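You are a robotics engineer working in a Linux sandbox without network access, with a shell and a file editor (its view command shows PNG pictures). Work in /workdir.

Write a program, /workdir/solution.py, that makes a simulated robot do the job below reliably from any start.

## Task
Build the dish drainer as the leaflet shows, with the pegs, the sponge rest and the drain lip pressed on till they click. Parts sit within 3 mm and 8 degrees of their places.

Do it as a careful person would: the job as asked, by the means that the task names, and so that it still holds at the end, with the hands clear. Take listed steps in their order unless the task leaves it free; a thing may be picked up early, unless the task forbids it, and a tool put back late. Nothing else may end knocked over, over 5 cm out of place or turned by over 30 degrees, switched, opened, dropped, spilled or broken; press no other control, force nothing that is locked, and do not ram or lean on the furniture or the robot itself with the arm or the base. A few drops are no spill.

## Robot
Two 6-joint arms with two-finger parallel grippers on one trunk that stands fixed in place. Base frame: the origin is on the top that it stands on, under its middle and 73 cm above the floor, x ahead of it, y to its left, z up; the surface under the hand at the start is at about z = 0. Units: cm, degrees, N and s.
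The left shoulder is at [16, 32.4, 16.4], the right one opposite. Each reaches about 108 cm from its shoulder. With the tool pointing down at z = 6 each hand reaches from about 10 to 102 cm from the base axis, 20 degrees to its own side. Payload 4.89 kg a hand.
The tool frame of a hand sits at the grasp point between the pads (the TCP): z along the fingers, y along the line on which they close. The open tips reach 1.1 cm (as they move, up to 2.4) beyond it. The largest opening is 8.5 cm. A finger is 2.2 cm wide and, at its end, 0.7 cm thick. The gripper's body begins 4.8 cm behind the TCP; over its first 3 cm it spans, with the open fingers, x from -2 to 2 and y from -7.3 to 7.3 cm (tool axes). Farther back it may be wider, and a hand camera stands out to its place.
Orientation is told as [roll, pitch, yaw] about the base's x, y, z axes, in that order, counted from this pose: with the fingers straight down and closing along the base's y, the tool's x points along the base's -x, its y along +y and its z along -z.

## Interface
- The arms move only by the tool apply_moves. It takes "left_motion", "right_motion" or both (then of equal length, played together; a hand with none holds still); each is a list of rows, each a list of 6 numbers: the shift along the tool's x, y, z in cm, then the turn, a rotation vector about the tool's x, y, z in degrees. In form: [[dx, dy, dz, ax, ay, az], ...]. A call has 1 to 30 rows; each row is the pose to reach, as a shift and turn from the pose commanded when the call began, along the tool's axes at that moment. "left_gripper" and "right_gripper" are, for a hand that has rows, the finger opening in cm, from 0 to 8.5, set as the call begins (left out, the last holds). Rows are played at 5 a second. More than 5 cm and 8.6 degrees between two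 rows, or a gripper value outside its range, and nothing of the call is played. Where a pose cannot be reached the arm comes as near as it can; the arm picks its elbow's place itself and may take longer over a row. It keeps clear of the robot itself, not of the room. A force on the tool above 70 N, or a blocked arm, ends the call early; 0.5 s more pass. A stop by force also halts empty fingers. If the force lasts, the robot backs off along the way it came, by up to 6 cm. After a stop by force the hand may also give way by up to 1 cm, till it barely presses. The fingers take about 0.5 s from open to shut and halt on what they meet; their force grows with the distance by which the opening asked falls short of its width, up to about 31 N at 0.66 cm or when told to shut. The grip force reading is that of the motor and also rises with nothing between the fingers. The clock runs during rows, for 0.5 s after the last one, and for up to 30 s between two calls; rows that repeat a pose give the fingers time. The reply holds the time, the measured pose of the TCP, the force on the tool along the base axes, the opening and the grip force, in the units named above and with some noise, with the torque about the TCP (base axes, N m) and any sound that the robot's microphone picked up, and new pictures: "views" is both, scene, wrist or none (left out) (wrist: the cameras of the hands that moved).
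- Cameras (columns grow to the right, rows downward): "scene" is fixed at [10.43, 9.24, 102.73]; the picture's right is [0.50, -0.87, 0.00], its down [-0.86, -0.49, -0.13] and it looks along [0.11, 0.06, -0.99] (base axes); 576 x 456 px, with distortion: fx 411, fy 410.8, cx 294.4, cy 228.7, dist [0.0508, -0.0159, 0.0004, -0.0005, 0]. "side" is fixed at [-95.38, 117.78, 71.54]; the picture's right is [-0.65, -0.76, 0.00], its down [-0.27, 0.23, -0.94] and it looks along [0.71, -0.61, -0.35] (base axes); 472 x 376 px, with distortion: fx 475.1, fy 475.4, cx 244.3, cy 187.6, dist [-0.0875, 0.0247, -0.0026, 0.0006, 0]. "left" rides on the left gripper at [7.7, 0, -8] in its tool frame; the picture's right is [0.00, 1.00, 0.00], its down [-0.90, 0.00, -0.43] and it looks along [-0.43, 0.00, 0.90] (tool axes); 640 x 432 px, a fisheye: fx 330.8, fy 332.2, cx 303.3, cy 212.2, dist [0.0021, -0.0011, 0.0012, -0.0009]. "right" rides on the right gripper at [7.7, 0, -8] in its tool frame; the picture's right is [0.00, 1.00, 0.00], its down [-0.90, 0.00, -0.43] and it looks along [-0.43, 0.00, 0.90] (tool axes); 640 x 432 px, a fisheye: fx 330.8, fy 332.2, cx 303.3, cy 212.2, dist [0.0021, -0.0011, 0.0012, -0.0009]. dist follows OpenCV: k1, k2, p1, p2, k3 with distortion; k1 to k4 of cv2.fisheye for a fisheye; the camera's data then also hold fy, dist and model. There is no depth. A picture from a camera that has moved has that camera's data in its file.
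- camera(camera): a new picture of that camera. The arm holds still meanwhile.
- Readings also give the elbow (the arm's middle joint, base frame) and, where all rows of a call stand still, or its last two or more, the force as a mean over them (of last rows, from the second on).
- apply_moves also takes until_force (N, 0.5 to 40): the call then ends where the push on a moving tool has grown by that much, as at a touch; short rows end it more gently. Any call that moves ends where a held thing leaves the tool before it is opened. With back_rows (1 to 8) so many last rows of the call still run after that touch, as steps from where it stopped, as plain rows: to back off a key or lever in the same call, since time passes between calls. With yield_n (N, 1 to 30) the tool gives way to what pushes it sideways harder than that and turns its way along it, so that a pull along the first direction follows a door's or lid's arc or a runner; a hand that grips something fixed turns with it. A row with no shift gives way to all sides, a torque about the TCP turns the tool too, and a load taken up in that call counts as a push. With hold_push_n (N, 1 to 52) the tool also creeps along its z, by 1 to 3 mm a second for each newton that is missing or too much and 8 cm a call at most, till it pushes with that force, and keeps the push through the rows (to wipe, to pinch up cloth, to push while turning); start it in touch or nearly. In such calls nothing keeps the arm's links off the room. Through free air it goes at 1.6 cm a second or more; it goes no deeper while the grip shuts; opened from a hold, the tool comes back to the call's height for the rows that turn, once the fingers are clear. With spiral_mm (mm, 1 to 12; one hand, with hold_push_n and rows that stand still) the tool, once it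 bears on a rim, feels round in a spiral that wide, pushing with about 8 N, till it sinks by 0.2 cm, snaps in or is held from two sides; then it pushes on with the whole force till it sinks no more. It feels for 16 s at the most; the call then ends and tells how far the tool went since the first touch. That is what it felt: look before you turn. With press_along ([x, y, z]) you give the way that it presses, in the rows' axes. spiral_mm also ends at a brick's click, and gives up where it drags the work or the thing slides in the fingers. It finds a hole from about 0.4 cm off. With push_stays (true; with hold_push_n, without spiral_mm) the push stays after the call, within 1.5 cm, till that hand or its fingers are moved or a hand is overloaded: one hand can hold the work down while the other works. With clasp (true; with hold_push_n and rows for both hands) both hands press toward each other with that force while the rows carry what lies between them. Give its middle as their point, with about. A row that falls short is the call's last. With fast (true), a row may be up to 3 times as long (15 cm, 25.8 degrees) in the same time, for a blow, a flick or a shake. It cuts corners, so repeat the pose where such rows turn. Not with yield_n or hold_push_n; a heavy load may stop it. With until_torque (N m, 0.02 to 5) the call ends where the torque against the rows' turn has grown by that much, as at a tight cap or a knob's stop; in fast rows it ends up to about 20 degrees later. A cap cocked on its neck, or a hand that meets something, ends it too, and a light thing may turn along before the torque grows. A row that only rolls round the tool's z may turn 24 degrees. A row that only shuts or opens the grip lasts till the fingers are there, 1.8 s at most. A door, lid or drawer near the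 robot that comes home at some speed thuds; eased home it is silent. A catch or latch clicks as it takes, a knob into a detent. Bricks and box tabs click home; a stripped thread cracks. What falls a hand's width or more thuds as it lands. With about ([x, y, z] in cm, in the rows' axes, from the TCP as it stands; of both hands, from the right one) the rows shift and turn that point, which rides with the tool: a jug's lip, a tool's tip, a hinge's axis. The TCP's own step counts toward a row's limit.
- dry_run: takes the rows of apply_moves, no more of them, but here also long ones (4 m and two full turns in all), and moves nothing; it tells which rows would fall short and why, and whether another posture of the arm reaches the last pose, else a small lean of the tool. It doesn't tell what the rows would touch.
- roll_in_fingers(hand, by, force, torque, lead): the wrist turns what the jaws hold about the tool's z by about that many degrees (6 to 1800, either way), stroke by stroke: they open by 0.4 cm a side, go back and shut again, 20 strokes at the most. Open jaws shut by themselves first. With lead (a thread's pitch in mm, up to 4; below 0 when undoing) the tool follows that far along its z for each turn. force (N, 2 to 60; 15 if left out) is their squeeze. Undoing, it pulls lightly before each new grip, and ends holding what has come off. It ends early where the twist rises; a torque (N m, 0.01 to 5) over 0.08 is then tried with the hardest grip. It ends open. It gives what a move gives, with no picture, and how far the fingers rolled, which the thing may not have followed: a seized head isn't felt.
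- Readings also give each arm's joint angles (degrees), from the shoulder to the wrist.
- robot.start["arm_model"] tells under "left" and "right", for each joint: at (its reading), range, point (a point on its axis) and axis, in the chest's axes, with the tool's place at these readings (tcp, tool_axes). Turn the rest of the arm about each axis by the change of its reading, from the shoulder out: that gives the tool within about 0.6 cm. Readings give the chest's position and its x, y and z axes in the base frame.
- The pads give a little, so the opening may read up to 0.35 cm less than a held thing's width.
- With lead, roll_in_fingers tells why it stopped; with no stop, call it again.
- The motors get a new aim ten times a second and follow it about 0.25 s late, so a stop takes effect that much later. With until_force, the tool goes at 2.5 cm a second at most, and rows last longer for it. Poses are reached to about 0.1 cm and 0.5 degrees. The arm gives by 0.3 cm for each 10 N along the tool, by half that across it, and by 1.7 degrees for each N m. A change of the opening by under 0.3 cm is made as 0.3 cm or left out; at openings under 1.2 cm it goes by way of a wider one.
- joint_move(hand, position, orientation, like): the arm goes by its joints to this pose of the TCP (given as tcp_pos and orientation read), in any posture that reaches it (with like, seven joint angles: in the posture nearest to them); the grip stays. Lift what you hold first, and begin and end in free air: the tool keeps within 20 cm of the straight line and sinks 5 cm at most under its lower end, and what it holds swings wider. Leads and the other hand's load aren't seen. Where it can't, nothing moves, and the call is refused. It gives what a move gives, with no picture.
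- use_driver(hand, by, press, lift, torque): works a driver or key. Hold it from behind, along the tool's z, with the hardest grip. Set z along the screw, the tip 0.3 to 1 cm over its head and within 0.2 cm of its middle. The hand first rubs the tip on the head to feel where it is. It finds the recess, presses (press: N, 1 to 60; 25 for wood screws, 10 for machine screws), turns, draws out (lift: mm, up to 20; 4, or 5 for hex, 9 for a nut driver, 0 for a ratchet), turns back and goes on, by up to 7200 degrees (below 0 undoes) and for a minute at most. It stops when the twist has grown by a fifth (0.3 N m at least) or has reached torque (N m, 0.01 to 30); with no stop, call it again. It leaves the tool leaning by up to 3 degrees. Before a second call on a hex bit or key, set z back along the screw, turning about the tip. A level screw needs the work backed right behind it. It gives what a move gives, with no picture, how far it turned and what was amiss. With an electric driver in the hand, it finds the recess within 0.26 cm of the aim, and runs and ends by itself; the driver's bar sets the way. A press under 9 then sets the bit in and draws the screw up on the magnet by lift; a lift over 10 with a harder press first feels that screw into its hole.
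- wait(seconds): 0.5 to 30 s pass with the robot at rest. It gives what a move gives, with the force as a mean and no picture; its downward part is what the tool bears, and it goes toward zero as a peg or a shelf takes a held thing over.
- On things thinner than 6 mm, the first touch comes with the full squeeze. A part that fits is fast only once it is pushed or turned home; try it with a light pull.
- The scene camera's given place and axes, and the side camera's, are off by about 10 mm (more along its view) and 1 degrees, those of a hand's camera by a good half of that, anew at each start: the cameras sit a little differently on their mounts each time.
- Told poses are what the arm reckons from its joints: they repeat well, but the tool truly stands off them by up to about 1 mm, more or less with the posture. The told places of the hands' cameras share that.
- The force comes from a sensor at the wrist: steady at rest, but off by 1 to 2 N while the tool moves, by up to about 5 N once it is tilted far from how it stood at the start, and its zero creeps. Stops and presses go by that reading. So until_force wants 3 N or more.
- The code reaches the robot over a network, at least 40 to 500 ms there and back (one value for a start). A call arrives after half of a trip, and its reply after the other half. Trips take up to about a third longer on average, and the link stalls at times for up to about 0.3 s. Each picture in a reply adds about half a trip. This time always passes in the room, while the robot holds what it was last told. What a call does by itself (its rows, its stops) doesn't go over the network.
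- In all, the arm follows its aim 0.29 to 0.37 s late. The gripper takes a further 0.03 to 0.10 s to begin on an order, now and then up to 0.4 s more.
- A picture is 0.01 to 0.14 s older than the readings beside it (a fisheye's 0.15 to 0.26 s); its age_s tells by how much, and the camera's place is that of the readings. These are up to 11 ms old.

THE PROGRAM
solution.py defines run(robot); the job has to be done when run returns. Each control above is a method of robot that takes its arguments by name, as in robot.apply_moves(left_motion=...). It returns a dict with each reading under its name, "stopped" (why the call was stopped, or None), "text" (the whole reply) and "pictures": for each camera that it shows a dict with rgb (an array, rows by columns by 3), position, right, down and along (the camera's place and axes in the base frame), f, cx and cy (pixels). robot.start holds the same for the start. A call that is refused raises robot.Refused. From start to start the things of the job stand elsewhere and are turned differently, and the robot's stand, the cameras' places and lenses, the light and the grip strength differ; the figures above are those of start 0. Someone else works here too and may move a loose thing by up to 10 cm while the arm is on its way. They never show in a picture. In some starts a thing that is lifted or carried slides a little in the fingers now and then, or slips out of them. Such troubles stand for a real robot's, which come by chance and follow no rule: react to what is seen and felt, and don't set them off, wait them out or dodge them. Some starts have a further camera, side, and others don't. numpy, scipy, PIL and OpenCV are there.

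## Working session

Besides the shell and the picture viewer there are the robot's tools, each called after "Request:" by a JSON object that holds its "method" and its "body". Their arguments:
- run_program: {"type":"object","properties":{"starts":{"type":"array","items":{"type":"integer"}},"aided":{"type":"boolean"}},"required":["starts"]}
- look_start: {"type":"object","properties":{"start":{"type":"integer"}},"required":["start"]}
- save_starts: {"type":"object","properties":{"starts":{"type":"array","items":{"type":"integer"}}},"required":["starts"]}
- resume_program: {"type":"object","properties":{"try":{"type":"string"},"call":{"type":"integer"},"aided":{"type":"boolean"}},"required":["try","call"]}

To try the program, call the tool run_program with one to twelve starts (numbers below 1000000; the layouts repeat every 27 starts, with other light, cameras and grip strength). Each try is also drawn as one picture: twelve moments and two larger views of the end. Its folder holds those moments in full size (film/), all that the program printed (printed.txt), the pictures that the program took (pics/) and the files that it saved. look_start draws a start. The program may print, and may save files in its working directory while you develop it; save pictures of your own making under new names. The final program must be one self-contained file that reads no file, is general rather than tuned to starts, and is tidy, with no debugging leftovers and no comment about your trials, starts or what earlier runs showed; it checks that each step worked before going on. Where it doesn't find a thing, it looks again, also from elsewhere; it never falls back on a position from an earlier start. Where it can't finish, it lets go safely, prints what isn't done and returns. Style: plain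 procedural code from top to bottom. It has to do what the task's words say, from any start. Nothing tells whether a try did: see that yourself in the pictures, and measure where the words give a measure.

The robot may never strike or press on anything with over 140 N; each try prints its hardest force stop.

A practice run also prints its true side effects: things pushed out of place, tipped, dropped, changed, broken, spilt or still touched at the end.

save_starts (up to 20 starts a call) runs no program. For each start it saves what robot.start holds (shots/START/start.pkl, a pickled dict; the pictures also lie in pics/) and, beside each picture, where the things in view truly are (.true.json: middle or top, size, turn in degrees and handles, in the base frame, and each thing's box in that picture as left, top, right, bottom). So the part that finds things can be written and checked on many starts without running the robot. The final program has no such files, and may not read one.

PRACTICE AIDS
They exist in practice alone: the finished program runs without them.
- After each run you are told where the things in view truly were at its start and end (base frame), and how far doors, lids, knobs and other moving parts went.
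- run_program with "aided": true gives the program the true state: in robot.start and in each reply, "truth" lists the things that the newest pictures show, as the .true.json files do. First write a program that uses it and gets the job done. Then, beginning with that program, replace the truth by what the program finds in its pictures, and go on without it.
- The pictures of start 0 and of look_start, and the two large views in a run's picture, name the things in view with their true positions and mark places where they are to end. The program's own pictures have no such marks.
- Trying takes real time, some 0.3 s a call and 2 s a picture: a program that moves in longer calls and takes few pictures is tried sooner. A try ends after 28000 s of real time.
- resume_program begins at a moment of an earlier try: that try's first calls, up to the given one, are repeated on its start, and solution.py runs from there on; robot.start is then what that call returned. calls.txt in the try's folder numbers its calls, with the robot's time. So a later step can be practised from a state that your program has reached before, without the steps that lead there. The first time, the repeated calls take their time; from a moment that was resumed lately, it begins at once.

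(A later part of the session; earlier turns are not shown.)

```bash
cd /workdir && cat src/g_job.py src/g_lost.py
```

```text
# ---------------------------------------------------------------- planning a step

# Each grip: the closing direction about the part's z, the point between the pads, the part's width there.
GRIPS = {"lip": [(0, (0, 1.5, 1.3), 5.4)],
         "rest": [(0, (0, 0, 1.9), 5.6), (90, (0, 0, 1.9), 7.4)],
         "holder": [(0, (0, 0, 7.2), 5.6), (90, (0, 0, 7.2), 5.6)],
         "divider": [(0, (0, 0, 9.3), 0.4)],
         "hoop": [(0, (0, 0, 8.2), 0.6)],
         "peg": [(turn, (0, 0, 10.8), 1.6) for turn in (90, 60, 120)]}
# Grips that only serve to shift a part to a better spot.
SHIFTING_GRIPS = {"lip": [(90, (x, 0, 1.3), 5.7) for x in (2.3, -2.3)] + [(0, (x, -1, 1.5), 0.3) for x in (2.55, -2.55)],
                  "rest": [(0, (x, 0, 2.6), 0.25) for x in (2.67, -2.67)] + [(90, (0, y, 2.6), 0.25) for y in (3.57, -3.57)],
                  "holder": []}
# Grips for a part that lies; they leave its top free for the other hand.
LYING_GRIPS = {"lip": [(90, (0, 0, 0.3), 5.7)] + [(0, (0, y, 0.8), 5.4) for y in (-1.7, 1.7)],
               "rest": [(0, (0, 0, 1.8), 5.6), (90, (0, 0, 1.8), 7.4)],
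               "holder": [(turn, (0, 0, 2), 5.6) for turn in (0, 90)],
               "divider": [(90, (0, 0, z), 4.85) for z in (2.5, 4.5)] + [(0, (0, y, 3.5), 0.4) for y in (1.5, -1.5)],
               "hoop": [(turn, (0, y, z), 0.6) for turn in range(0, 180, 15) for y in (4.2, -4.2) for z in (1.8, 4)],
               "peg": [(turn, (0, 0, z), 1.2) for turn in range(0, 180, 15) for z in (2, 4, 6)]}
# Each seat: how far the part goes in from first touch, the force that presses it home, the turns that leave it alike.
FITS = {"lip": (0.85, 28, (0,)), "rest": (0.85, 28, (0, 180)), "holder": (0.87, 10, (0, 180)),
        "divider": (8.2, 10, (0, 180)), "hoop": (1.45, 10, (0, 180)), "peg": (1.4, 14, range(0, 360, 30))}
SEATS = {"lip": [(-8.7, -9.13, 2)], "rest": [(12.3, -4.5, 2)], "holder": [(12.2, 4.8, 2)], "divider": [(12.2, 4.8, 2.3)],
         "hoop": [(u, 1.5, 0.55) for u, _ in HOOP_HOLES[::2]], "peg": [(u, v, 0.6) for u, v in PEG_HOLES]}
LIFT, HOVER = 5, 6


def grip_of(pose, lean, width):
    return {"pose": pose, "lean": lean, "width": width, "open": min(width + 1.5, 8.5)}


def grips(choices, most_lean):
    """The ways to hold a standing part: the tool's pose in the part's frame, its lean, and the openings."""
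    result = []
    for lean in range(-most_lean, most_lean + 1, 10):
        low = 0.4 + 0.9 * np.cos(np.radians(lean)) + 1.1 * abs(np.sin(np.radians(lean)))
        for turn, (x, y, z), width in choices:
            for flip in (90, -90):
                pose = level(x, y, z + max(0, low - 1.3) * (z < 3), turn + flip) @ frame(turn=Y * lean) @ DOWN
                result.append(grip_of(pose @ frame(Z * (0.9 - fingertip(width))), lean, width))
    return result


def lying_grips(job, name):
    """The ways to take a part as it lies: from above, and as deep as what is under it allows."""
    place, result = place_of(job, name), []
    part, things = part_balls(name, place), obstacles(job, [name]) + [(np.eye(4), [box(0, 0, 200, 200, -9, 0)])]
    for turn, point, width in LYING_GRIPS[kind_of(name)]:
        across = (place @ level(0, 0, 0, turn))[:3, 0]
        slope = np.degrees(np.arcsin(across[2]))
        if abs(slope) > (8 if kind_of(name) in ("hoop", "peg") else 40):
            continue
        middle = level(*moved(place, point), np.degrees(np.arctan2(across[1], across[0]))) @ frame(turn=-Y * slope * (abs(slope) > 8))
        opened = gripper_balls(min(width + 1.5, 8.5))
        balls = np.r_[gripper_balls(width), opened]
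        for flip, lean in product((90, -90), (0, 15, -15, 30, -30)):
            deepest = middle @ level(0, 0, 0, flip) @ frame(turn=Y * lean) @ DOWN @ frame(Z * (0.9 - fingertip(width)))
            tools = np.array([backed(deepest, distance) for distance in np.linspace(0, 0.9, 31)])
            tools = tools[box_gaps(carried_along(tools, balls), balls[:, 3], things) > 0.055][:1]
            if len(tools) and ball_gaps(carried_along(tools, opened), opened[:, 3], part[None, :, :3], part[:, 3])[0] > 0:
                result.append(grip_of(inverse(place) @ tools[0], lean, width))
    return result


def plans(job, name, source, targets, choices, hands=None):
    """Ways to take a part from the source pose to one of the target poses, the better ones first."""
    parkings = {hand: parking_poses(job, hand) for hand in HANDS}
    swings = {hand: free_headings(job, hand, 0.1) for hand in HANDS}

    def leaning(least, most):
        for rank in range(max(map(len, parkings.values()))):
            found = [plan for hand in hands or job["hands"] for parked in parkings[other_hand(hand)][rank:rank + 1]
                     for grip in choices if least <= abs(grip["lean"]) <= most
                     for plan in placings(job, name, [source] + targets, dict(grip, hand=hand, parked=parked), swings[hand])]
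            for plan in sorted(found, key=lambda plan: plan["cost"])[:8]:
                start, end = raised(source @ plan["pose"], LIFT), raised(plan["target"] @ plan["pose"], FITS[kind_of(name)][0] + 1.5)
                lack, plan["way"] = route(plan["hand"], start, end, plan["width"], obstacles(job, [name]), plan["parked"],
                                          part_balls(name, inverse(plan["pose"])))
                if lack < 0.01:
                    yield plan

    for leans in ((0, 10), (11, 20), (21, 90)):
        yield from islice(leaning(*leans), 16)


def placings(job, name, places, grip, swing):
    """Plans, with their costs, for the best two of the later places to which this grip can take the part from the first."""
    hand, tools = grip["hand"], np.array(places) @ grip["pose"]
    arm = arm_model(hand, tools)
    usable = (arm["slack"] > 0) & (arm["heading"] > swing[0]) & (arm["heading"] < swing[1])
    if not (usable[0] and usable[1:].any()):
        return []
    stack = [backed(tool, height) for tool in tools for height in (0, 2, 4, HOVER, HOVER + 4)]
    rooms = clearance(hand, stack, grip["open"], obstacles(job, [name]), grip["parked"]).reshape(len(tools), -1).min(1)
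    rooms, rolls = np.minimum(rooms[0], rooms * usable), arm["roll"]
    reach = np.linalg.norm(tools[:, :3, 3] - FEET[hand], axis=1)
    costs = (abs(grip["lean"] + 3) / 10 + grip["width"] / 2 + np.maximum(np.maximum(reach[0], reach) - 60, 0) / 15
             + (abs(rolls[0]) + np.abs(rolls) + np.abs(rolls - rolls[0])) / 350 + 0.3 / (np.abs(rooms) + 0.1))
    return [dict(grip, target=places[k], cost=costs[k]) for k in np.argsort(costs) if k and rooms[k] >= 0.05][:2]


def choose(job, name, candidates):
    """The first plan that the robot's own dry run passes, with the idle arm put out of its way; or None. No grip gets a third try."""
    for plan in islice(candidates, 60):
        hand, grip = plan["hand"], place_of(job, name) @ plan["pose"]
        tries = sum(other == hand and distance_between(grip, pose) < 0.6 for other, pose in job["tried"])
        if tries < 2 and step_aside(job, other_hand(hand), plan["parked"]):
            way = way_to(job, hand, backed(grip, HOVER), plan["parked"], plan["open"])
            if way and in_reach(job, hand, [way, [grip], plan["way"], [plan["target"] @ plan["pose"]]]):
                job["tried"].append((hand, grip))
                return plan
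    return None


def seat_poses(job, name, spot):
    return [place_of(job, "base") @ level(*spot, turn) for turn in FITS[kind_of(name)][2]]


def standing_grips(name):
    return grips(GRIPS[kind_of(name)], 20 if name in SHIFTING_GRIPS else 40)


def free_places(job, name, near):
    """Places on the table with room around them, the roomier and nearer ones first."""
    places = np.array([(x, y, 0) for x in range(18, 56, 4) for y in range(-50, 50, 4)], float)
    free = box_gaps(places[:, None] + Z, 0, obstacles(job, [name]))
    far = np.min([np.linalg.norm(places - foot, axis=1) for foot in FEET.values()], axis=0)
    usable = (free > 6) & (far > 28)
    costs = np.linalg.norm(places - near, axis=1) - 4 * np.minimum(free, 10)
    return places[usable][np.argsort(costs[usable])][:24:2]


def good_places(job, name, spot, near):
    """Free poses on the table, near that point, from which a part can be taken to its seat with an upright hand."""
    poses = (level(*place, yaw) for place in free_places(job, name, near) for yaw in range(0, 360, 45))
    seats, upright = seat_poses(job, name, spot), grips(GRIPS[name], 10)
    return list(islice((pose for pose in poses if next(plans(job, name, pose, seats, upright), None)), 24))


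def meetings(job, targets, choices):
    """Plans for the idle hand to take the held part over, each with the part's pose in the air between the arms."""
    held, name = job["held"], job["held"]["name"]
    giver, taker, things = held["hand"], other_hand(held["hand"]), obstacles(job)
    poses = np.tile(np.eye(4), (5000, 1, 1))
    poses[:, :3, :3] = Rotation.from_quat(RANDOM.normal(size=(len(poses), 4))).as_matrix()
    poses[:, :3, 3] = RANDOM.uniform((28, -15, 24), (46, 15, 38), (len(poses), 3))

    def strain(hand, tools):
        arm = arm_model(hand, tools)
        return (2 * (1 + tools[:, 2, 2]) ** 2 + 3 * tools[:, 2, 1] ** 2 + (arm["roll"] / 150) ** 2
                + 10 * np.maximum(1 - arm["slack"] / 4, 0))

    giving, found = poses @ inverse(held["pose"]), []
    for grip in choices:
        costs = strain(giver, giving) + strain(taker, poses @ grip["pose"]) + abs(grip["lean"] + 3) / 10
        found += [(costs[k], k, grip) for k in np.argsort(costs)[:4]]
    for _, k, grip in sorted(found, key=lambda item: item[0]):
        taking = poses[k] @ grip["pose"]
        if all(clearance(hand, [tool @ frame(-Z * back) for back in (0, 2, 4, 8)], gap, things, other).min() > 0
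               for hand, tool, gap, other in ((giver, giving[k], held["open"], taking), (taker, taking, grip["open"], giving[k]))):
            for plan in islice(plans(job, name, poses[k], targets, [grip], [taker]), 1):
                yield dict(plan, meeting=poses[k])


# ---------------------------------------------------------------- seeing whether a part is in place, and finding one that is not

# How far a part in its seat may be off, along and about its own axes.
IN_SEAT = dict.fromkeys(("lip", "rest", "holder", "peg"), (0.1, 0.1, 0.3, 2, 2, 1))
IN_SEAT.update(dict.fromkeys(("hoop", "divider"), (0.05, 0.02, 0.02, 0.1, 2, 0.3)))
COLOURS = {"peg": "teal", "holder": "teal", "lip": "orange", "rest": "pale", "divider": "pale"}
BLOCKS = ("base", "pack", "stand")
# The grid on which a lost part is sought, and the directions of the lines through its points.
CELL, SIDE, PAD, LEVELS = 0.5, 84, 13, 10
DIRECTIONS = np.array([frame(turn=Z * yaw)[:3, :3] @ frame(turn=Y * tip)[:3, 2]
                       for tip, span, step in ((0, 1, 1), (22, 360, 60), (45, 360, 30), (68, 360, 20), (90, 180, 12))
                       for yaw in range(0, span, step)])


def patch_of(kind):
    points = SHAPES[kind]["edges"][:, :3]
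    return points[points[:, 2] > (10.1 if kind == "peg" else -1)]


def clearness(views, kind, pose):
    """How clearly the views show a part in this pose, by its edges and its colour."""
    fit = support(views, SHAPES[kind], pose)[0]
    if kind not in COLOURS:
        return fit
    return fit * min(1, 2 * max(colour_shares(view, COLOURS[kind], [moved(pose, patch_of(kind))])[0] for view in views))


def sitting(job, name, view):
    """How clearly the picture shows the part in its seat, and its pose there, counted from the seat."""
    view, seat, kind = veiled(job, view, name), place_of(job, name), kind_of(name)
    poses = [refine([view], SHAPES[kind], seat @ frame(turn=Y * lean), IN_SEAT[kind], (8, 5, 3, 2), seat)
             for lean in (np.arange(-4.5, 4.6, 1.5) if kind == "hoop" else [0])]
    return best_of((clearness([view], kind, pose), inverse(seat) @ pose) for pose in poses)


def seen_in_place(job, name, views):
    """The part's pose, counted from its seat, if one of the views shows it there; else None."""
    fit, pose = best_of(sitting(job, name, view) for view in views if locate(job, carrier_of(job, name), view))
    return pose if fit > 0.42 else None


def cover(view, job, names):
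    """A mask of what these things cover in the picture."""
    mask = np.zeros(view["image"].shape[:2], np.float32)
    for name in names:
        pixels = project(view, moved(place_of(job, name), patch_of(kind_of(name))))
        if in_picture(view, pixels).any():
            cv2.fillConvexPoly(mask, cv2.convexHull(pixels.round().astype(np.int32)), 1)
    return cv2.dilate(mask, np.ones((7, 7)))


def unexplained(job, view, name):
    """The view without the leaflet's print and without the known things' edges (kept under "known") and colours."""
    field, known = edge_field(view, 0), np.zeros_like(edge_field(view, 0))
    for other in located(job):
        model, place = SHAPES[kind_of(other)], place_of(job, other)
        if other in BLOCKS:
            model = shape([model["edges"]] + [box_edges(*solid) for solid in BULK[other]], model["solids"])
        _, pixels, normals, _ = outline(veiled(job, view, other), model, place)
        for pixel, along, direction in zip(pixels, normals[:, ::-1] * (1, -1) * blur_for(view, place[:3, 3], 0.5), doubled(normals)):
            cv2.line(known, *np.round([pixel - along, pixel + along]).astype(int).tolist(), direction.tolist(), 5)
    new = (field * known).sum(2, keepdims=True) < 0.6 * np.linalg.norm(field, axis=2, keepdims=True)
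    blind = cover(view, job, {"leaflet"} & set(located(job)))
    alike = cover(view, job, [other for other in located(job) if COLOURS.get(kind_of(other), 0) == COLOURS.get(kind_of(name))])
    cache = {0: field * new, "tints": tints(view) * (1 - np.maximum(blind, alike))[..., None]}
    return dict(veiled(job, view, name), known=known, blind=blind, cache=cache)


def novelty(views, model, pose):
    """The share of the model's visible edge points that do not run along an edge of a known thing."""
    likes = [np.zeros(1)]
    for view in views:
        _, pixels, normals, _ = outline(view, model, pose)
        likes.append((view["known"][tuple(pixels.round().astype(int).T[::-1])] * doubled(normals)).sum(1))
    return (np.concatenate(likes) < 0.6).mean()


def evidence(views, grid, colour):
    """For each of the DIRECTIONS: how well a line through each grid point follows the pictures' edges; and that colour's share."""
    forms, tinted, seeing = 0, 0, 0
    for view in views:
        pixels, seen = project(view, grid), unhidden(view, grid)
        rates = np.stack([project(view, grid + 0.05 * axis) - pixels for axis in (X, Y, Z)], -1)
        rates /= np.linalg.norm(rates, axis=(-1, -2), keepdims=True)
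        values = sample(edge_field(view, blur_for(view, grid.mean((0, 1)), 0.3)), pixels)
        cosine, sine = np.moveaxis(values, -1, 0) * seen / np.hypot(np.linalg.norm(values, axis=-1), 0.4)
        field = np.moveaxis([[-cosine, -sine], [-sine, cosine]], (0, 1), (-2, -1))
        forms = forms + 2 * rates.swapaxes(-1, -2) @ field @ rates / len(views)
        tinted = tinted + seen * (sample(cv2.blur(coloured(view, colour).astype(np.float32), (5, 5)), pixels) if colour else 1)
        seeing = seeing + seen
    lines = (DIRECTIONS[:, None] * DIRECTIONS[..., None]).reshape(-1, 9).astype(np.float32) @ forms.reshape(-1, 9).T.astype(np.float32)
    return lines, ((tinted / np.maximum(seeing, 2)) ** 3).ravel().astype(np.float32)


def attitudes(kind):
    """All the ways in which a part can lie, coarsely, with its middle over the origin and its lowest point at z = 0."""
    model = SHAPES[kind]
    for tip, yaw in product(range(0, 181, 15), range(0, 360, 12)):
        for spin in np.arange(0, 360 / len(FITS[kind][2]), 15 / (np.sin(np.radians(tip)) + 1e-3)):
            pose = frame(turn=Z * yaw) @ frame(turn=Y * tip) @ frame(turn=Z * spin)
            yield frame(-moved(pose, model["middle"]) * (1, 1, 0) - Z * moved(pose, model["edges"][:, :3])[:, 2].min()) @ pose


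def heights_over(things, edges, poses):
    """How far these edge points of a part, in each of the poses, are above the table or outside the things."""
    points = carried_along(np.array(poses), edges[:, :3])
    return np.minimum(points[..., 2], box_gaps(points.reshape(-1, 1, 3), 0, things).reshape(points.shape[:2])) - np.abs(edges[:, 9])


def plausibility(job, model, blocks, pose):
    """1 if a part could lie in this pose; less if it would topple, and less again if it is sunk into the table or a block."""
    points = moved(pose, model["edges"][:, :3])
    solid, any_thing = (heights_over(things, model["edges"], [pose])[0] for things in (blocks, obstacles(job)))
    feet = points[any_thing < 0.45, :2].astype(np.float32)
    stable = len(feet) and cv2.pointPolygonTest(cv2.convexHull(feet), moved(pose, model["middle"])[:2].tolist(), True) > -1
    return (1 if stable else 0.7) * (1 if (solid < -0.45).mean() < 0.15 and points[:, 2].min() > -0.45 else 0.6)


def mouth_shows(views, pose):
    """Whether the holder's end that is uneven in its light is the one that this pose takes for its mouth."""
    x, y = np.meshgrid(*[np.arange(-2, 2.1, 0.25)] * 2)
    total = 0
    for view, (z, outward) in product(views, ((8.48, 1), (0, -1))):
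        face = moved(pose, np.dstack([x, y, np.full_like(x, z)]))
        facing = outward * unit(moved(inverse(pose), view["camera"][:3, 3]) - z * Z)[2]
        seen = unhidden(view, face)
        if facing > 0.12 and seen.mean() > 0.6:
            total += facing * outward * (np.log(sample(view["image"], project(view, face)).mean(2)[seen] + 5).std() - 0.1)
    return total >= 0


def candidates(views, kind, spot):
    """Poses near that spot in which a part would follow the pictures' edges best, all unlike each other."""
    model, patch, eye = SHAPES[kind], patch_of(kind), np.mean([view["camera"][:3, 3] for view in views], 0) - spot
    z, y, x = np.mgrid[:LEVELS + 2 * PAD, :SIDE, :SIDE] * CELL
    grid = np.stack([x + spot[0] - SIDE * CELL / 2, y + spot[1] - SIDE * CELL / 2, z + 0.25], -1).reshape(-1, SIDE, 3)
    (lines, colours), stride, margin = evidence(views, grid, COLOURS.get(kind)), (1, SIDE, SIDE * SIDE), PAD * (1 + SIDE)
    inner = (np.abs(grid - spot)[..., :2].max(-1) < (SIDE / 2 - PAD) * CELL).ravel()[:LEVELS * SIDE * SIDE]
    edges, tints = RANDOM.permutation(model["edges"])[:120], (patch.mean(0) + RANDOM.permutation(patch)[:6]) / 2
    found = []
    for pose in attitudes(kind):
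        shown = edges[~blocked(edges[:, :3], moved(inverse(pose), eye), model["solids"] * (kind != "hoop"))][:48]
        starts = (moved(pose, np.r_[shown[:, :3], tints]) / CELL).round().astype(int) @ stride + margin
        scores = np.zeros(len(inner), np.float32)
        for start, direction in zip(starts, np.abs(shown[:, 3:6] @ pose[:3, :3].T @ DIRECTIONS.T).argmax(1)):
            scores += lines[direction, start:start + len(inner)]
        scores *= 0.3 + sum(colours[start:start + len(inner)] for start in starts[len(shown):]) / len(tints)
        scores = np.roll(scores, margin) * inner
        found.append((scores.max() / max(len(shown), 32), frame(grid.reshape(-1, 3)[scores.argmax()]) @ pose))
    chosen = []
    for _, pose in sorted(found, key=lambda item: -item[0]):
        points = moved(pose, edges[:, :3])
        if len(chosen) < 10 and all(cKDTree(moved(other, model["edges"][:, :3])).query(points)[0].mean() > 0.6 for other in chosen):
            chosen.append(pose)
    return chosen


def hunt(job, name, views, spot):
    """The best match for a part that lies anyhow near that spot, as (merit, pose)."""
    kind, model, views = kind_of(name), SHAPES[kind_of(name)], [unexplained(job, view, name) for view in views]
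    blocks = [(place_of(job, block), SHAPES[block]["solids"]) for block in BLOCKS if block in located(job)]

    def weight(poses):
        sunk = -heights_over(blocks, model["edges"][::len(model["edges"]) // 24], poses)
        return 0.08 * carried_along(poses, model["middle"][None])[:, 0, 2] + 2 * np.clip(sunk, 0, 0.5).mean(1)

    def judged(start):
        pose = settle(views, model, start, burden=weight)
        merit = clearness(views, kind, pose) * min(1, 1.2 * novelty(views, model, pose)) * plausibility(job, model, blocks, pose)
        merit *= 0.6 if kind == "holder" and not mouth_shows(views, pose) else 1
        return (merit - 0.3) * np.sqrt(support(views, model, pose)[1]), (merit, pose)

    fitted = [judged(pose) for pose in candidates(views, kind, spot)]
    for _, (merit, pose) in sorted(fitted, key=lambda item: -item[0])[:2]:
        fitted += [judged(pose @ frame(model["middle"], 180 * axis) @ frame(-model["middle"])) for axis in (X, Y, Z) if merit > 0.3]
    return best_of(fitted)[1]


def find_fallen(job, name, spot, near):
    """Look for a lost part: in its seat and in its slot if these are close by, then ever farther round that point."""
    middle, near = SHAPES[kind_of(name)]["middle"], near * (1, 1, 0)
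    for thing in [{"on": "base", "pose": level(*spot)}] + [dict(home) for key, home in HOMES.items() if key == name]:
        job["things"][name] = thing
        point = moved(place_of(job, name), middle)
        if np.linalg.norm((point - near)[:2]) < 16 and seen_in_place(job, name, look_around(job, point, 24, (-60, 0, 60))) is not None:
            return
    job["things"][name] = {"on": None, "pose": None}
    tiles = sorted(np.array(list(product((11, 30, 49), range(-57, 58, 19), [0])), float), key=lambda tile: np.linalg.norm(tile - near))
    for rolls, tile in product(((-70, 0, 70), (-35, 35, 110)), [near] + tiles[:15]):
        for distance, needed in ((32, 0.3), (25, 0.38), (22, 0.44)):
            views = look_around(job, tile, distance, rolls)
            merit, pose = hunt(job, name, views, tile) if len(views) > 1 else (0, None)
            if merit < needed:
                break
            tile = moved(pose, middle) * (1, 1, 0)
            if distance == 22 or distance == 25 and merit > 0.55:
                job["things"][name]["pose"] = pose
                return
    raise Lost(f"the {name} is nowhere to be seen")
```

```bash
cd /workdir && cat src/h_steps.py
```

```text
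# ---------------------------------------------------------------- taking and putting

# How far a part may have shifted in the fingers, along and about the tool's axes. Hoop and divider show only their edge.
IN_HAND = {"hoop": (0.003, 0.03, 0.003, 1, 0.02, 0.3), "divider": (0.003, 0.05, 0.003, 0.7, 0.02, 0.3),
           "peg": (0.05, 0.05, 0.3, 0.7, 1, 0.1)}
IN_HAND.update(dict.fromkeys(("lip", "rest", "holder"), (0.1, 0.05, 0.2, 1, 3, 0.5)))
# The same where it is seen from the side: in a grip that only lifts it, and in one that is to seat it.
LIFTED, PINCHED = (0.3, 0.05, 0.3, 3, 3, 2), (0.4, 0.01, 0.4, 0.4, 5, 0.2)
# Where a finger can press on the parts that click home.
PRESS_POINTS = {"lip": (0, 1.73, 0.85), "rest": (0, 0, 1.2), "peg": (0, 0, 11.8)}
# Where to feel for a seat: along the pads, where the camera tells least; then across and along them.
PROBES = (0, 0, 0.3, -0.3, 0.6, -0.6, 0.9, -0.9)
PECKS = sorted(((0.12 * i, 0.14 * j + 0.07 * (i % 2)) for i in range(-3, 4) for j in range(-5, 6)),
               key=lambda spot: np.hypot(2 * spot[0], spot[1]))[:49]


def grasp(job, name, plan, place, rested):
    """Shut the fingers on the part at that place, which centres it; rested is a pose in which this grip can set it down."""
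    hand = plan["hand"]
    set_fingers(job, hand, 0)
    if abs(gap_of(job, hand) - plan["width"]) > 0.25:
        set_fingers(job, hand, plan["open"])
        raise Trouble(f"the grip on the {name} failed")
    offset = as_row(inverse(tool_pose(job, hand)) @ place @ plan["pose"]) * (1, 0, 1, 0, 1, 0)
    job["held"] = dict(plan, name=name, rested=rested, grip=plan["pose"], pose=frame(offset[:3], offset[3:]) @ inverse(plan["pose"]))
    job["things"][name] = {"on": None, "pose": None}


def way_out(job, hand):
    """The way up for a part that lay: straight, or first aside where it would catch under something."""
    tool, ways = tool_pose(job, hand), []
    for reach, heading in [(0, 0), *product((3, 6), range(0, 360, 45))]:
        drawn = frame(moved(level(0, 0, 0.5, heading), X * reach)) @ tool
        way = straight(tool, drawn, 1) + straight(drawn, raised(drawn, 11), 1)
        room = clearance(hand, way, gap_of(job, hand), obstacles(job), tool_pose(job, other_hand(hand)), load_of(job, hand))
        ways.append((np.minimum(room, 0).sum() - 0.15 * reach, way))
    return best_of(ways)[1]


def pick(job, name, plan):
    """Take the part and lift it clear."""
    hand, carrier = plan["hand"], carrier_of(job, name)
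    travel(job, hand, backed(place_of(job, name) @ plan["pose"], HOVER), plan["open"])
    if not locate(job, carrier, look(job, hand)):
        raise Trouble(f"the {carrier} is not where it was")
    grip = place_of(job, name) @ plan["pose"]
    follow(job, hand, straight(tool_pose(job, hand), backed(grip, HOVER - 1)))
    lowered(job, hand, grip, 6, 0.4)
    if distance_between(tool_pose(job, hand), grip) > 0.4 or not locate(job, carrier, look(job, hand), 0.3):
        raise Trouble(f"the {name} is not between the fingers")
    grasp(job, name, plan, place_of(job, name), place_of(job, name))
    if tilt_of(job["held"]["rested"]) > 35:
        follow(job, hand, way_out(job, hand))
    else:
        glide(job, hand, raised(tool_pose(job, hand), LIFT))


def carry(job, place):
    travel(job, job["held"]["hand"], place @ inverse(job["held"]["pose"]))


def release(job, on, pose):
    held, job["held"] = job["held"], None
    job["things"][held["name"]] = {"on": on, "pose": pose}
    set_fingers(job, held["hand"], held["open"])


def set_down(job, place):
    """Put the held part on the table."""
    hand = job["held"]["hand"]
    carry(job, raised(place, 2.4))
    lowered(job, hand, raised(place, -0.8) @ inverse(job["held"]["pose"]))
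    release(job, None, place)
    rise(job, hand, HOVER)


def measure_held(job, view):
    """Correct the part's pose in the fingers by the picture. A hoop can swing about its bar, the thicker parts can slide down."""
    held, tool, kind = job["held"], view["tool"], kind_of(job["held"]["name"])
    views, model = [dict(view, hidden=view["hidden"][:2])], SHAPES[kind]
    if kind == "hoop":
        model = {**model, "end on": 0.06}
        fits = [(0, refine(views, model, tool @ frame(turn=X * swing) @ held["pose"], IN_HAND[kind], (3, 2.5, 2), tool))
                for swing in range(-5, 6)]
    else:
        fits = [(0.12 * (slide > 0), refine(views, model, raised(tool @ held["pose"], -slide), IN_HAND[kind], (6, 4, 2.5, 2), tool))
                for slide in 0.4 * np.arange(1 if kind == "divider" else 5)]
    held["pose"] = inverse(tool) @ best_of((support(views, model, pose)[0] - doubt, pose) for doubt, pose in fits)[1]


def study_held(job, slack):
    """Fit the part's pose in the fingers anew, to the pictures of both hands."""
    views = [dict(view, hidden=view["hidden"][:2]) for view in [look(job, hand) for hand in HANDS]]
    model, tool = SHAPES[kind_of(job["held"]["name"])], tool_pose(job, job["held"]["hand"])
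    job["held"]["pose"] = inverse(tool) @ settle(views, model, held_place(job), slack, tool)


def show_held(job):
    """Hold the part up and let the other hand's camera see from the side how it sits in the fingers."""
    hand, other = job["held"]["hand"], other_hand(job["held"]["hand"])
    park(job, hand)
    middle, across = moved(held_place(job), SHAPES[kind_of(job["held"]["name"])]["middle"]), tool_pose(job, hand)[:3, 1]
    ends = [aimed(job, other, middle, distance, roll, pitch) for distance in (22, 28) for roll in range(-60, 61, 20) for pitch in (-45, -25)]
    if other in job["hands"] and look_from(job, other, sorted(ends, key=lambda end: -abs(across @ (end @ job["mounts"][other])[:3, 2]))):
        study_held(job, PINCHED)


def align(job, on, seat, height):
    """Look at the held part and the thing that takes it, and bring the part level over its seat."""
    hand = job["held"]["hand"]
    view = look(job, hand)
    measure_held(job, view)
    if not locate(job, on, view):
        raise Trouble(f"the {on} is not where it was")
    glide(job, hand, raised(place_of(job, on) @ seat, height) @ inverse(job["held"]["pose"]), 1.0)


def height_over(job, on, seat):
    return (held_place(job) - place_of(job, on) @ seat)[2, 3]


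def aside(job, across, along):
    """A level shift, across and along the pads of the hand that holds a part."""
    closing = tool_pose(job, job["held"]["hand"])[:3, 1]
    return frame((across * closing + along * np.cross(closing, Z)) * (1, 1, 0))


def feel_in(job, on, seat, depth, force):
    """Let the held part down into its seat, feeling round in a spiral where it bears on a rim; tells whether it went in."""
    hand = job["held"]["hand"]

    def entered():
        return "snap" in job["heard"] or height_over(job, on, seat) < max(depth - 2, 0.5 * depth)

    for probe in PROBES:
        align(job, on, seat, depth + 1)
        aim = aside(job, 0, probe) @ frame((place_of(job, on) @ seat - held_place(job))[:3, 3]) @ tool_pose(job, hand)
        follow(job, hand, [raised(aim, depth + 0.9)] * 2)
        lowered(job, hand, raised(aim, -0.5))
        if not entered():
            press(job, hand, force, 3, spiral_mm=3)
        if entered():
            return True
        rise(job, hand, depth + 1.5 - height_over(job, on, seat))
    return False


def tip_in(job, on, seat, depth, force):
    """The same for a box in a tight collar: one corner dips in and feels for the two walls beside it, then the rest follows."""
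    held, hand = job["held"], job["held"]["hand"]
    for probe in PROBES:
        align(job, on, seat, depth + 1)
        collar = aside(job, 0, probe) @ place_of(job, on) @ seat
        tipped = collar @ frame((0.35, 0.35, 0), 6 * unit(X - Y)) @ inverse(held["pose"])
        glide(job, hand, raised(tipped, depth + 0.9))
        lowered(job, hand, tipped, 3.5, 0.12)
        rim_height = height_over(job, on, seat)
        rise(job, hand, 0.12)
        for axis in collar[:3, :2].T:
            lowered(job, hand, frame(-0.8 * axis) @ tool_pose(job, hand), 3, 0.04)
        middle = (inverse(collar) @ held_place(job))[:2, 3] + 0.06
        lowered(job, hand, collar @ level(*middle, rim_height - 0.7) @ inverse(held["pose"]), 6, 0.12)
        if height_over(job, on, seat) < rim_height - 0.52:
            return True
        rise(job, hand, 1.5)
    return False


def peck_in(job, on, seat, depth, force):
    """The same for a wire that sticks where it bears: light touches at spot after spot. It is measured beside its dark holes."""
    held, hand, inside = job["held"], job["held"]["hand"], max(0.45 * depth, depth - 0.8)

    def hover(across, along, clear):
        aim = aside(job, across, along) @ place_of(job, on) @ seat @ inverse(held["pose"])
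        lifted = raised(tool_pose(job, hand), depth + clear - height_over(job, on, seat))
        follow(job, hand, straight(tool_pose(job, hand), lifted, 0.6) + [lifted] + [raised(aim, depth + clear)] * 2)
        return aim

    def touch(across, along, clear):
        lowered(job, hand, raised(hover(across, along, clear), -0.6), 3.5, 0.12)
        return height_over(job, on, seat)

    for first in range(1, len(PECKS), 8):
        hover(0, 0.9, 1.2)
        align(job, on, seat, depth + 1)
        if first == 1 and touch(0, 0, 1) < 0.25 * depth:
            return True
        flat = touch(0, 0.8, 1)
        held["pose"] = inverse(tool_pose(job, hand)) @ raised(held_place(job), depth - flat)
        for across, along in PECKS[:1] + PECKS[first:first + 8]:
            if inside < touch(across, along, 0.4) < depth - 0.2:
                press(job, hand, force, 4)
            if height_over(job, on, seat) < inside:
                return True
    rise(job, hand, 1.5)
    return False


def insert(job, on, seat, depth, force):
    """Carry the held part to its seat on that thing, feel it in, press it home and let go."""
    name, hand = job["held"]["name"], job["held"]["hand"]
    carry(job, raised(place_of(job, on) @ seat, depth + 1.5))
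    job["heard"] = ""
    if not {"hoop": peck_in, "holder": tip_in}.get(kind_of(name), feel_in)(job, on, seat, depth, force):
        raise Trouble(f"the {name} does not go in")
    if "snap" not in job["heard"] and not locate(job, on, look(job, hand), 0.3):
        rise(job, hand, depth)
        raise Trouble(f"the {on} has moved")
    press(job, hand, force)
    if "snap" in job["heard"]:
        job["clicked"].add(name)
    release(job, on, seat)


def lay_down(job):
    """Put the held part on a free place on the table."""
    name, part = job["held"]["name"], job["held"]["rested"]
    model = SHAPES[kind_of(name)]
    underside = np.r_[moved(part, model["middle"])[:2], moved(part, model["edges"][:, :3])[:, 2].min()]
    for place in free_places(job, name, held_place(job)[:3, 3]):
        with suppress(Trouble):
            if job["held"]:
                set_down(job, frame(place - underside) @ part)
    if job["held"]:
        raise Trouble(f"there is no room to put the {name} down")


def put_back(job):
    """Return a part that is held by its top to its slot, if it has one; else put it on the table."""
    held = job["held"]
    if held["name"] in HOMES and "spot" in held:
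        on, pose = HOMES[held["name"]]["on"], HOMES[held["name"]]["pose"]
        insert(job, on, pose, BULK[on][0][1, 2] - pose[2, 3], 8)
        rise(job, held["hand"], HOVER)
    else:
        lay_down(job)


def hand_over(job, targets, choices):
    """Pass the held part to the other hand, in a grip that can take it to one of the targets."""
    held, name = job["held"], job["held"]["name"]
    giver, taker = held["hand"], other_hand(held["hand"])
    for plan in islice(meetings(job, targets, choices), 20):
        way = way_to(job, giver, plan["meeting"] @ inverse(held["pose"]), tool_pose(job, taker))
        if way and in_reach(job, giver, [way]):
            follow(job, giver, way)
            grip = plan["meeting"] @ plan["pose"]
            way = way_to(job, taker, grip @ frame(-Z * HOVER), tool_pose(job, giver), plan["open"])
            if way and in_reach(job, taker, [way, [grip]]):
                break
    else:
        raise Trouble(f"the {name} cannot be passed to the {taker} hand")
    follow(job, taker, way, plan["open"])
    for back in (3, 0):
        study_held(job, LIFTED)
        glide(job, taker, held_place(job) @ plan["pose"] @ frame(-Z * back), 0.6)
    grasp(job, name, plan, held_place(job), plan["target"])
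    set_fingers(job, giver, held["open"])
    glide(job, giver, tool_pose(job, giver) @ frame(-Z * 8))
    if not step_aside(job, giver, plan["parked"]):
        park(job, giver)


# ---------------------------------------------------------------- one part

def inspect_holder(job):
    """Look into the holder to learn which of its walls bear the ribs."""
    mouth = moved(place_of(job, "holder"), Z * 7)
    out = mouth - FEET[nearer_hand(job, mouth)]
    facing = (yaw_of(place_of(job, "holder")) - np.degrees(np.arctan2(out[1], out[0]))) % 90 - 90
    scores = []
    for view in look_around(job, mouth, 17, (facing, facing + 90)):
        if locate(job, "holder", view):
            scores.append([ribbing(view, place_of(job, "holder") @ level(0, 0, 0, turn)) for turn in (0, 90)])
    if not scores or np.max(scores) < 0.012:
        raise Trouble("the holder's ribs cannot be seen")
    job["things"]["holder"]["pose"] = place_of(job, "holder") @ level(0, 0, 0, 90 * np.sum(scores, 0).argmax())


def take_standing(job, name, spot):
    """Take a part in a grip that can bring it to its seat; tells whether there was one."""
    if name == "holder":
        inspect_holder(job)
    plan = choose(job, name, plans(job, name, place_of(job, name), seat_poses(job, name, spot), standing_grips(name)))
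    if plan:
        pick(job, name, plan)
    return bool(plan)


def shift(job, name, spot):
    """Set a part that stands awkwardly down on a better place; tells whether there was a way."""
    source, choices = place_of(job, name), grips(GRIPS[name] + SHIFTING_GRIPS[name], 40)
    plan = choose(job, name, plans(job, name, source, good_places(job, name, spot, source[:3, 3]), choices))
    if plan:
        pick(job, name, plan)
        set_down(job, plan["target"])
    return bool(plan)


def take_lying(job, name, spot):
    """Pick a part up as it lies and pass it to the other hand, upright; a part that can stand is then set down."""
    source, stands = place_of(job, name), name in SHIFTING_GRIPS
    targets = good_places(job, name, spot, np.array([35, 0, 0])) if stands else seat_poses(job, name, spot)
    choices = grips(GRIPS[name] + SHIFTING_GRIPS[name], 20) if stands else standing_grips(name)
    givers = [other_hand(hand) for hand in job["hands"]
              if any(next(plans(job, name, target, [target], choices, [hand]), None) for target in targets)]
    plan = len(job["hands"]) == 2 and givers and choose(job, name, plans(job, name, source, [raised(source, 10)], lying_grips(job, name), givers))
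    if not plan:
        raise Trouble(f"there is no way to take the {name}")
    pick(job, name, plan)
    hand_over(job, targets, choices)
    if stands:
        show_held(job)
        set_down(job, job["held"]["target"])


def fetch(job, name, spot):
    """Get the part into a hand, ready for its seat. How a thin part sits that did not come from its slot is seen from the side."""
    astray = name in HOMES and not job["things"][name]["on"]
    for _ in range(3):
        standing = tilt_of(place_of(job, name)) < 35
        if standing and take_standing(job, name, spot):
            break
        if not (standing and name in SHIFTING_GRIPS and shift(job, name, spot)):
            take_lying(job, name, spot)
        if job["held"]:
            break
    else:
        raise Trouble(f"there is no way to take the {name}")
    job["held"]["spot"] = spot
    if astray and not aim_anew(job):
        raise Trouble(f"there is no way to the seat with the {name} held so")


def straighten(job, name, hand, grip):
    """A hoop has play in its holes and may lean once it is let go; closing the fingers on it sets it upright."""
    for _ in range(3):
        if tilt_of(sitting(job, name, look(job, hand))[1]) < 1.7:
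            return
        glide(job, hand, place_of(job, name) @ grip["pose"])
        set_fingers(job, hand, 0)
        set_fingers(job, hand, grip["open"])


def push_home(job, name, hand, grip):
    """Press on a part that has not clicked with the tips of the shut fingers; tells whether it is down."""
    seat = place_of(job, name)
    tool = frame(moved(seat, PRESS_POINTS[kind_of(name)]) - (seat @ grip["pose"])[:3, 3]) @ seat @ grip["pose"] @ frame(-Z * fingertip(0))
    job["heard"] = ""
    set_fingers(job, hand, 0)
    glide(job, hand, raised(tool, 2.5))
    lowered(job, hand, raised(tool, -0.5))
    press(job, hand, 28)
    down = "snap" in job["heard"] or tool_pose(job, hand)[2, 3] < tool[2, 3] + 0.15 + 0.02 * abs(grip["lean"])
    rise(job, hand, HOVER)
    return down


def return_to(job, name):
    """Bring an open hand over a part that is in its seat already; gives the grip that it would take."""
    seat = place_of(job, name)
    plan = choose(job, name, plans(job, name, seat, [seat], standing_grips(name)))
    if not plan:
        raise Trouble(f"there is no way to the {name}")
    travel(job, plan["hand"], raised(seat @ plan["pose"], HOVER), plan["open"])
    if not locate(job, "base", look(job, plan["hand"])):
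        raise Trouble("the base is not where it was")
    return plan


def assemble(job, name, spot):
    """Take one part to its seat on the base, from wherever it is now, and see that it sits."""
    kind = kind_of(name)
    if job["things"][name]["on"] == "base":
        grip = return_to(job, name)
    else:
        if not job["held"]:
            fetch(job, name, spot)
        grip = dict(job["held"], pose=job["held"]["grip"])
        insert(job, "base", level(*spot, yaw_of(inverse(place_of(job, "base")) @ grip["target"])), *FITS[kind][:2])
    hand = grip["hand"]
    if kind == "hoop":
        straighten(job, name, hand, grip)
    rise(job, hand, HOVER)
    if kind in PRESS_POINTS and name not in job["clicked"] and push_home(job, name, hand, grip):
        job["clicked"].add(name)
    check_seat(job, name, [look(job, hand)])
    if kind in PRESS_POINTS and name not in job["clicked"]:
        raise Trouble(f"the {name} does not click home")


def check_seat(job, name, views):
    """Make sure that the part is in its seat, looking again from elsewhere if these views leave a doubt; gives its pose there."""
    middle = moved(place_of(job, name), SHAPES[kind_of(name)]["middle"])
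    pose = seen_in_place(job, name, views)
    if pose is None:
        pose = seen_in_place(job, name, look_around(job, middle, 24, (-60, 0, 60)))
    if pose is None:
        job["things"][name], job["missed at"] = {"on": None, "pose": None}, middle
        job["clicked"].discard(name)
        raise Trouble(f"the {name} is not in its seat")
    return pose


# ---------------------------------------------------------------- after a mishap

def draw_back(job):
    """Take the hand that moved last away from what it may be touching."""
    hand = job["busy"]
    tool = tool_pose(job, hand)
    end = backed(tool, HOVER) if tool[2, 3] < 22 else tool @ frame(-Z * HOVER)
    if clearance(hand, [end], gap_of(job, hand), obstacles(job), stance(other_hand(hand), 0, 20, 56))[0] > -0.5:
        play(job, hand, straight(tool, end, 1.5) + [end])


def aim_anew(job):
    """Find a way to its seat for the part as it is held now; tells whether there is one."""
    show_held(job)
    held, hand = job["held"], job["held"]["hand"]
    name = held["name"]
    grip = grip_of(inverse(held["pose"]), held["lean"], held["width"])
    for plan in islice(plans(job, name, held_place(job), seat_poses(job, name, held["spot"]), [grip], [hand]), 4):
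        if step_aside(job, other_hand(hand), plan["parked"]):
            end = plan["target"] @ plan["pose"]
            way = way_to(job, hand, raised(end, FITS[kind_of(name)][0] + 1.5), plan["parked"])
            if way and in_reach(job, hand, [way, [end]]):
                held["target"] = plan["target"]
                return True
    return False


def recover(job, name, spot):
    """Get back to a state from which the step can be tried anew."""
    draw_back(job)
    thing, held = job["things"][name], job["held"]
    if held or thing["on"] == "base":
        if not find_again(job, "base", place_of(job, "base")[:3, 3]):
            raise Trouble("the base is nowhere to be seen")
        if held:
            held["retry"] = "spot" in held and not held.get("retry")
            if not (held["retry"] and aim_anew(job)):
                put_back(job)
    elif thing["pose"] is None:
        find_fallen(job, name, spot, job["missed at"])
    else:
        carrier, place = carrier_of(job, name), place_of(job, name)
        if not (carrier in SIGNS and tilt_of(place) < 3 and place[2, 3] < 1 and find_again(job, carrier, place_of(job, carrier)[:3, 3])):
            find_fallen(job, name, spot, place[:3, 3])


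# ---------------------------------------------------------------- the job

def begin(robot):
    job = {"robot": robot, "last": robot.start, "busy": "right", "heard": "", "held": None, "missed at": None, "margin": 2.0,
           "hands": HANDS, "mounts": {}, "tried": [], "clicked": set(), "done": {},
           "things": {name: {"on": None, "pose": None} for name in ("base", "leaflet") + LOOSE}}
    job["things"].update({name: dict(home) for name, home in HOMES.items()})
    for hand in HANDS:
        picture, camera = robot.start["pictures"][hand], np.eye(4)
        camera[:3] = np.array([picture[key] for key in ("right", "down", "along", "position")], float).T
        job["mounts"][hand] = inverse(tool_pose(job, hand)) @ frame(camera[:3, 3], as_row(camera)[3:])
    return job


def take_stock(job):
    """Find what stands tall and the base, learn how the cameras sit, and then find the parts."""
    views = first_looks(job)
    recognise(job, ("pack", "stand"), views, {})
    if "base" in survey(job, ("base", "leaflet"), list(views)):
        raise Trouble("the base is nowhere to be seen")
    job["hands"] = [hand for hand in HANDS[::-1] if calibrate_camera(job, hand)
                    or not survey(job, ["base"], []) and calibrate_camera(job, hand)]
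    if not job["hands"]:
        raise Trouble("the base cannot be made out")
    missing = survey(job, LOOSE, views)
    if missing:
        raise Trouble(f"the {missing[0]} is nowhere to be seen")
    job["margin"] = 0.5


def fill_seat(job, names, spot):
    """Get one of these like parts into that seat, with several tries; one that is hard to take gives way to the next."""
    failures, name, trouble = dict.fromkeys(names, 0), names[0], None
    for _ in range(10):
        try:
            if trouble:
                recover(job, name, spot)
            if not job["held"] and job["things"][name]["on"] != "base":
                name = min(names, key=lambda each: (failures[each] // 3, each != name))
            assemble(job, name, spot)
            job["done"][name] = spot
            return
        except Lost:
            raise
        except Trouble as error:
            trouble = error
            failures[name] += name in located(job)
    raise trouble


def build(job):
    """The leaflet's steps in their order; of like seats the one farthest from the arms' feet comes first."""
    for kind in FITS:
        for spot in sorted(SEATS[kind], key=lambda spot: -np.linalg.norm(moved(place_of(job, "base"), spot) - list(FEET.values()), axis=1).min()):
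            if spot not in job["done"].values():
                fill_seat(job, [name for name in job["things"] if kind_of(name) == kind and name not in job["done"]], spot)


def review(job):
    """Look the finished drainer over, and see to any part that has left its seat or leans."""
    views = look_around(job, moved(place_of(job, "base"), 4 * Z), 32, (-70, 0, 70), job["busy"])
    for name, spot in list(job["done"].items()):
        try:
            if tilt_of(check_seat(job, name, views)) < 2.5 or kind_of(name) != "hoop":
                continue
        except Trouble:
            del job["done"][name]
            find_fallen(job, name, spot, job["missed at"])
        fill_seat(job, [name], spot)


def let_go(job):
    """Return a part that is still held, or else put it on a free place, and take both hands clear."""
    for means in (put_back, lay_down):
        with suppress(Trouble, job["robot"].Refused):
            if job["held"]:
                means(job)
    for hand in (job["busy"], other_hand(job["busy"])):
        with suppress(Trouble, job["robot"].Refused):
            park(job, hand)


def run(robot):
    job = begin(robot)
    try:
        take_stock(job)
        build(job)
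        review(job)
        print("The dish drainer is built.")
    except (Trouble, robot.Refused) as error:
        left = [name for kind in FITS for name in job["things"] if kind_of(name) == kind and name not in job["done"]]
        print(f"Stopped, as {error}. Not fitted: {', '.join(left) or 'nothing'}.")
    let_go(job)
```

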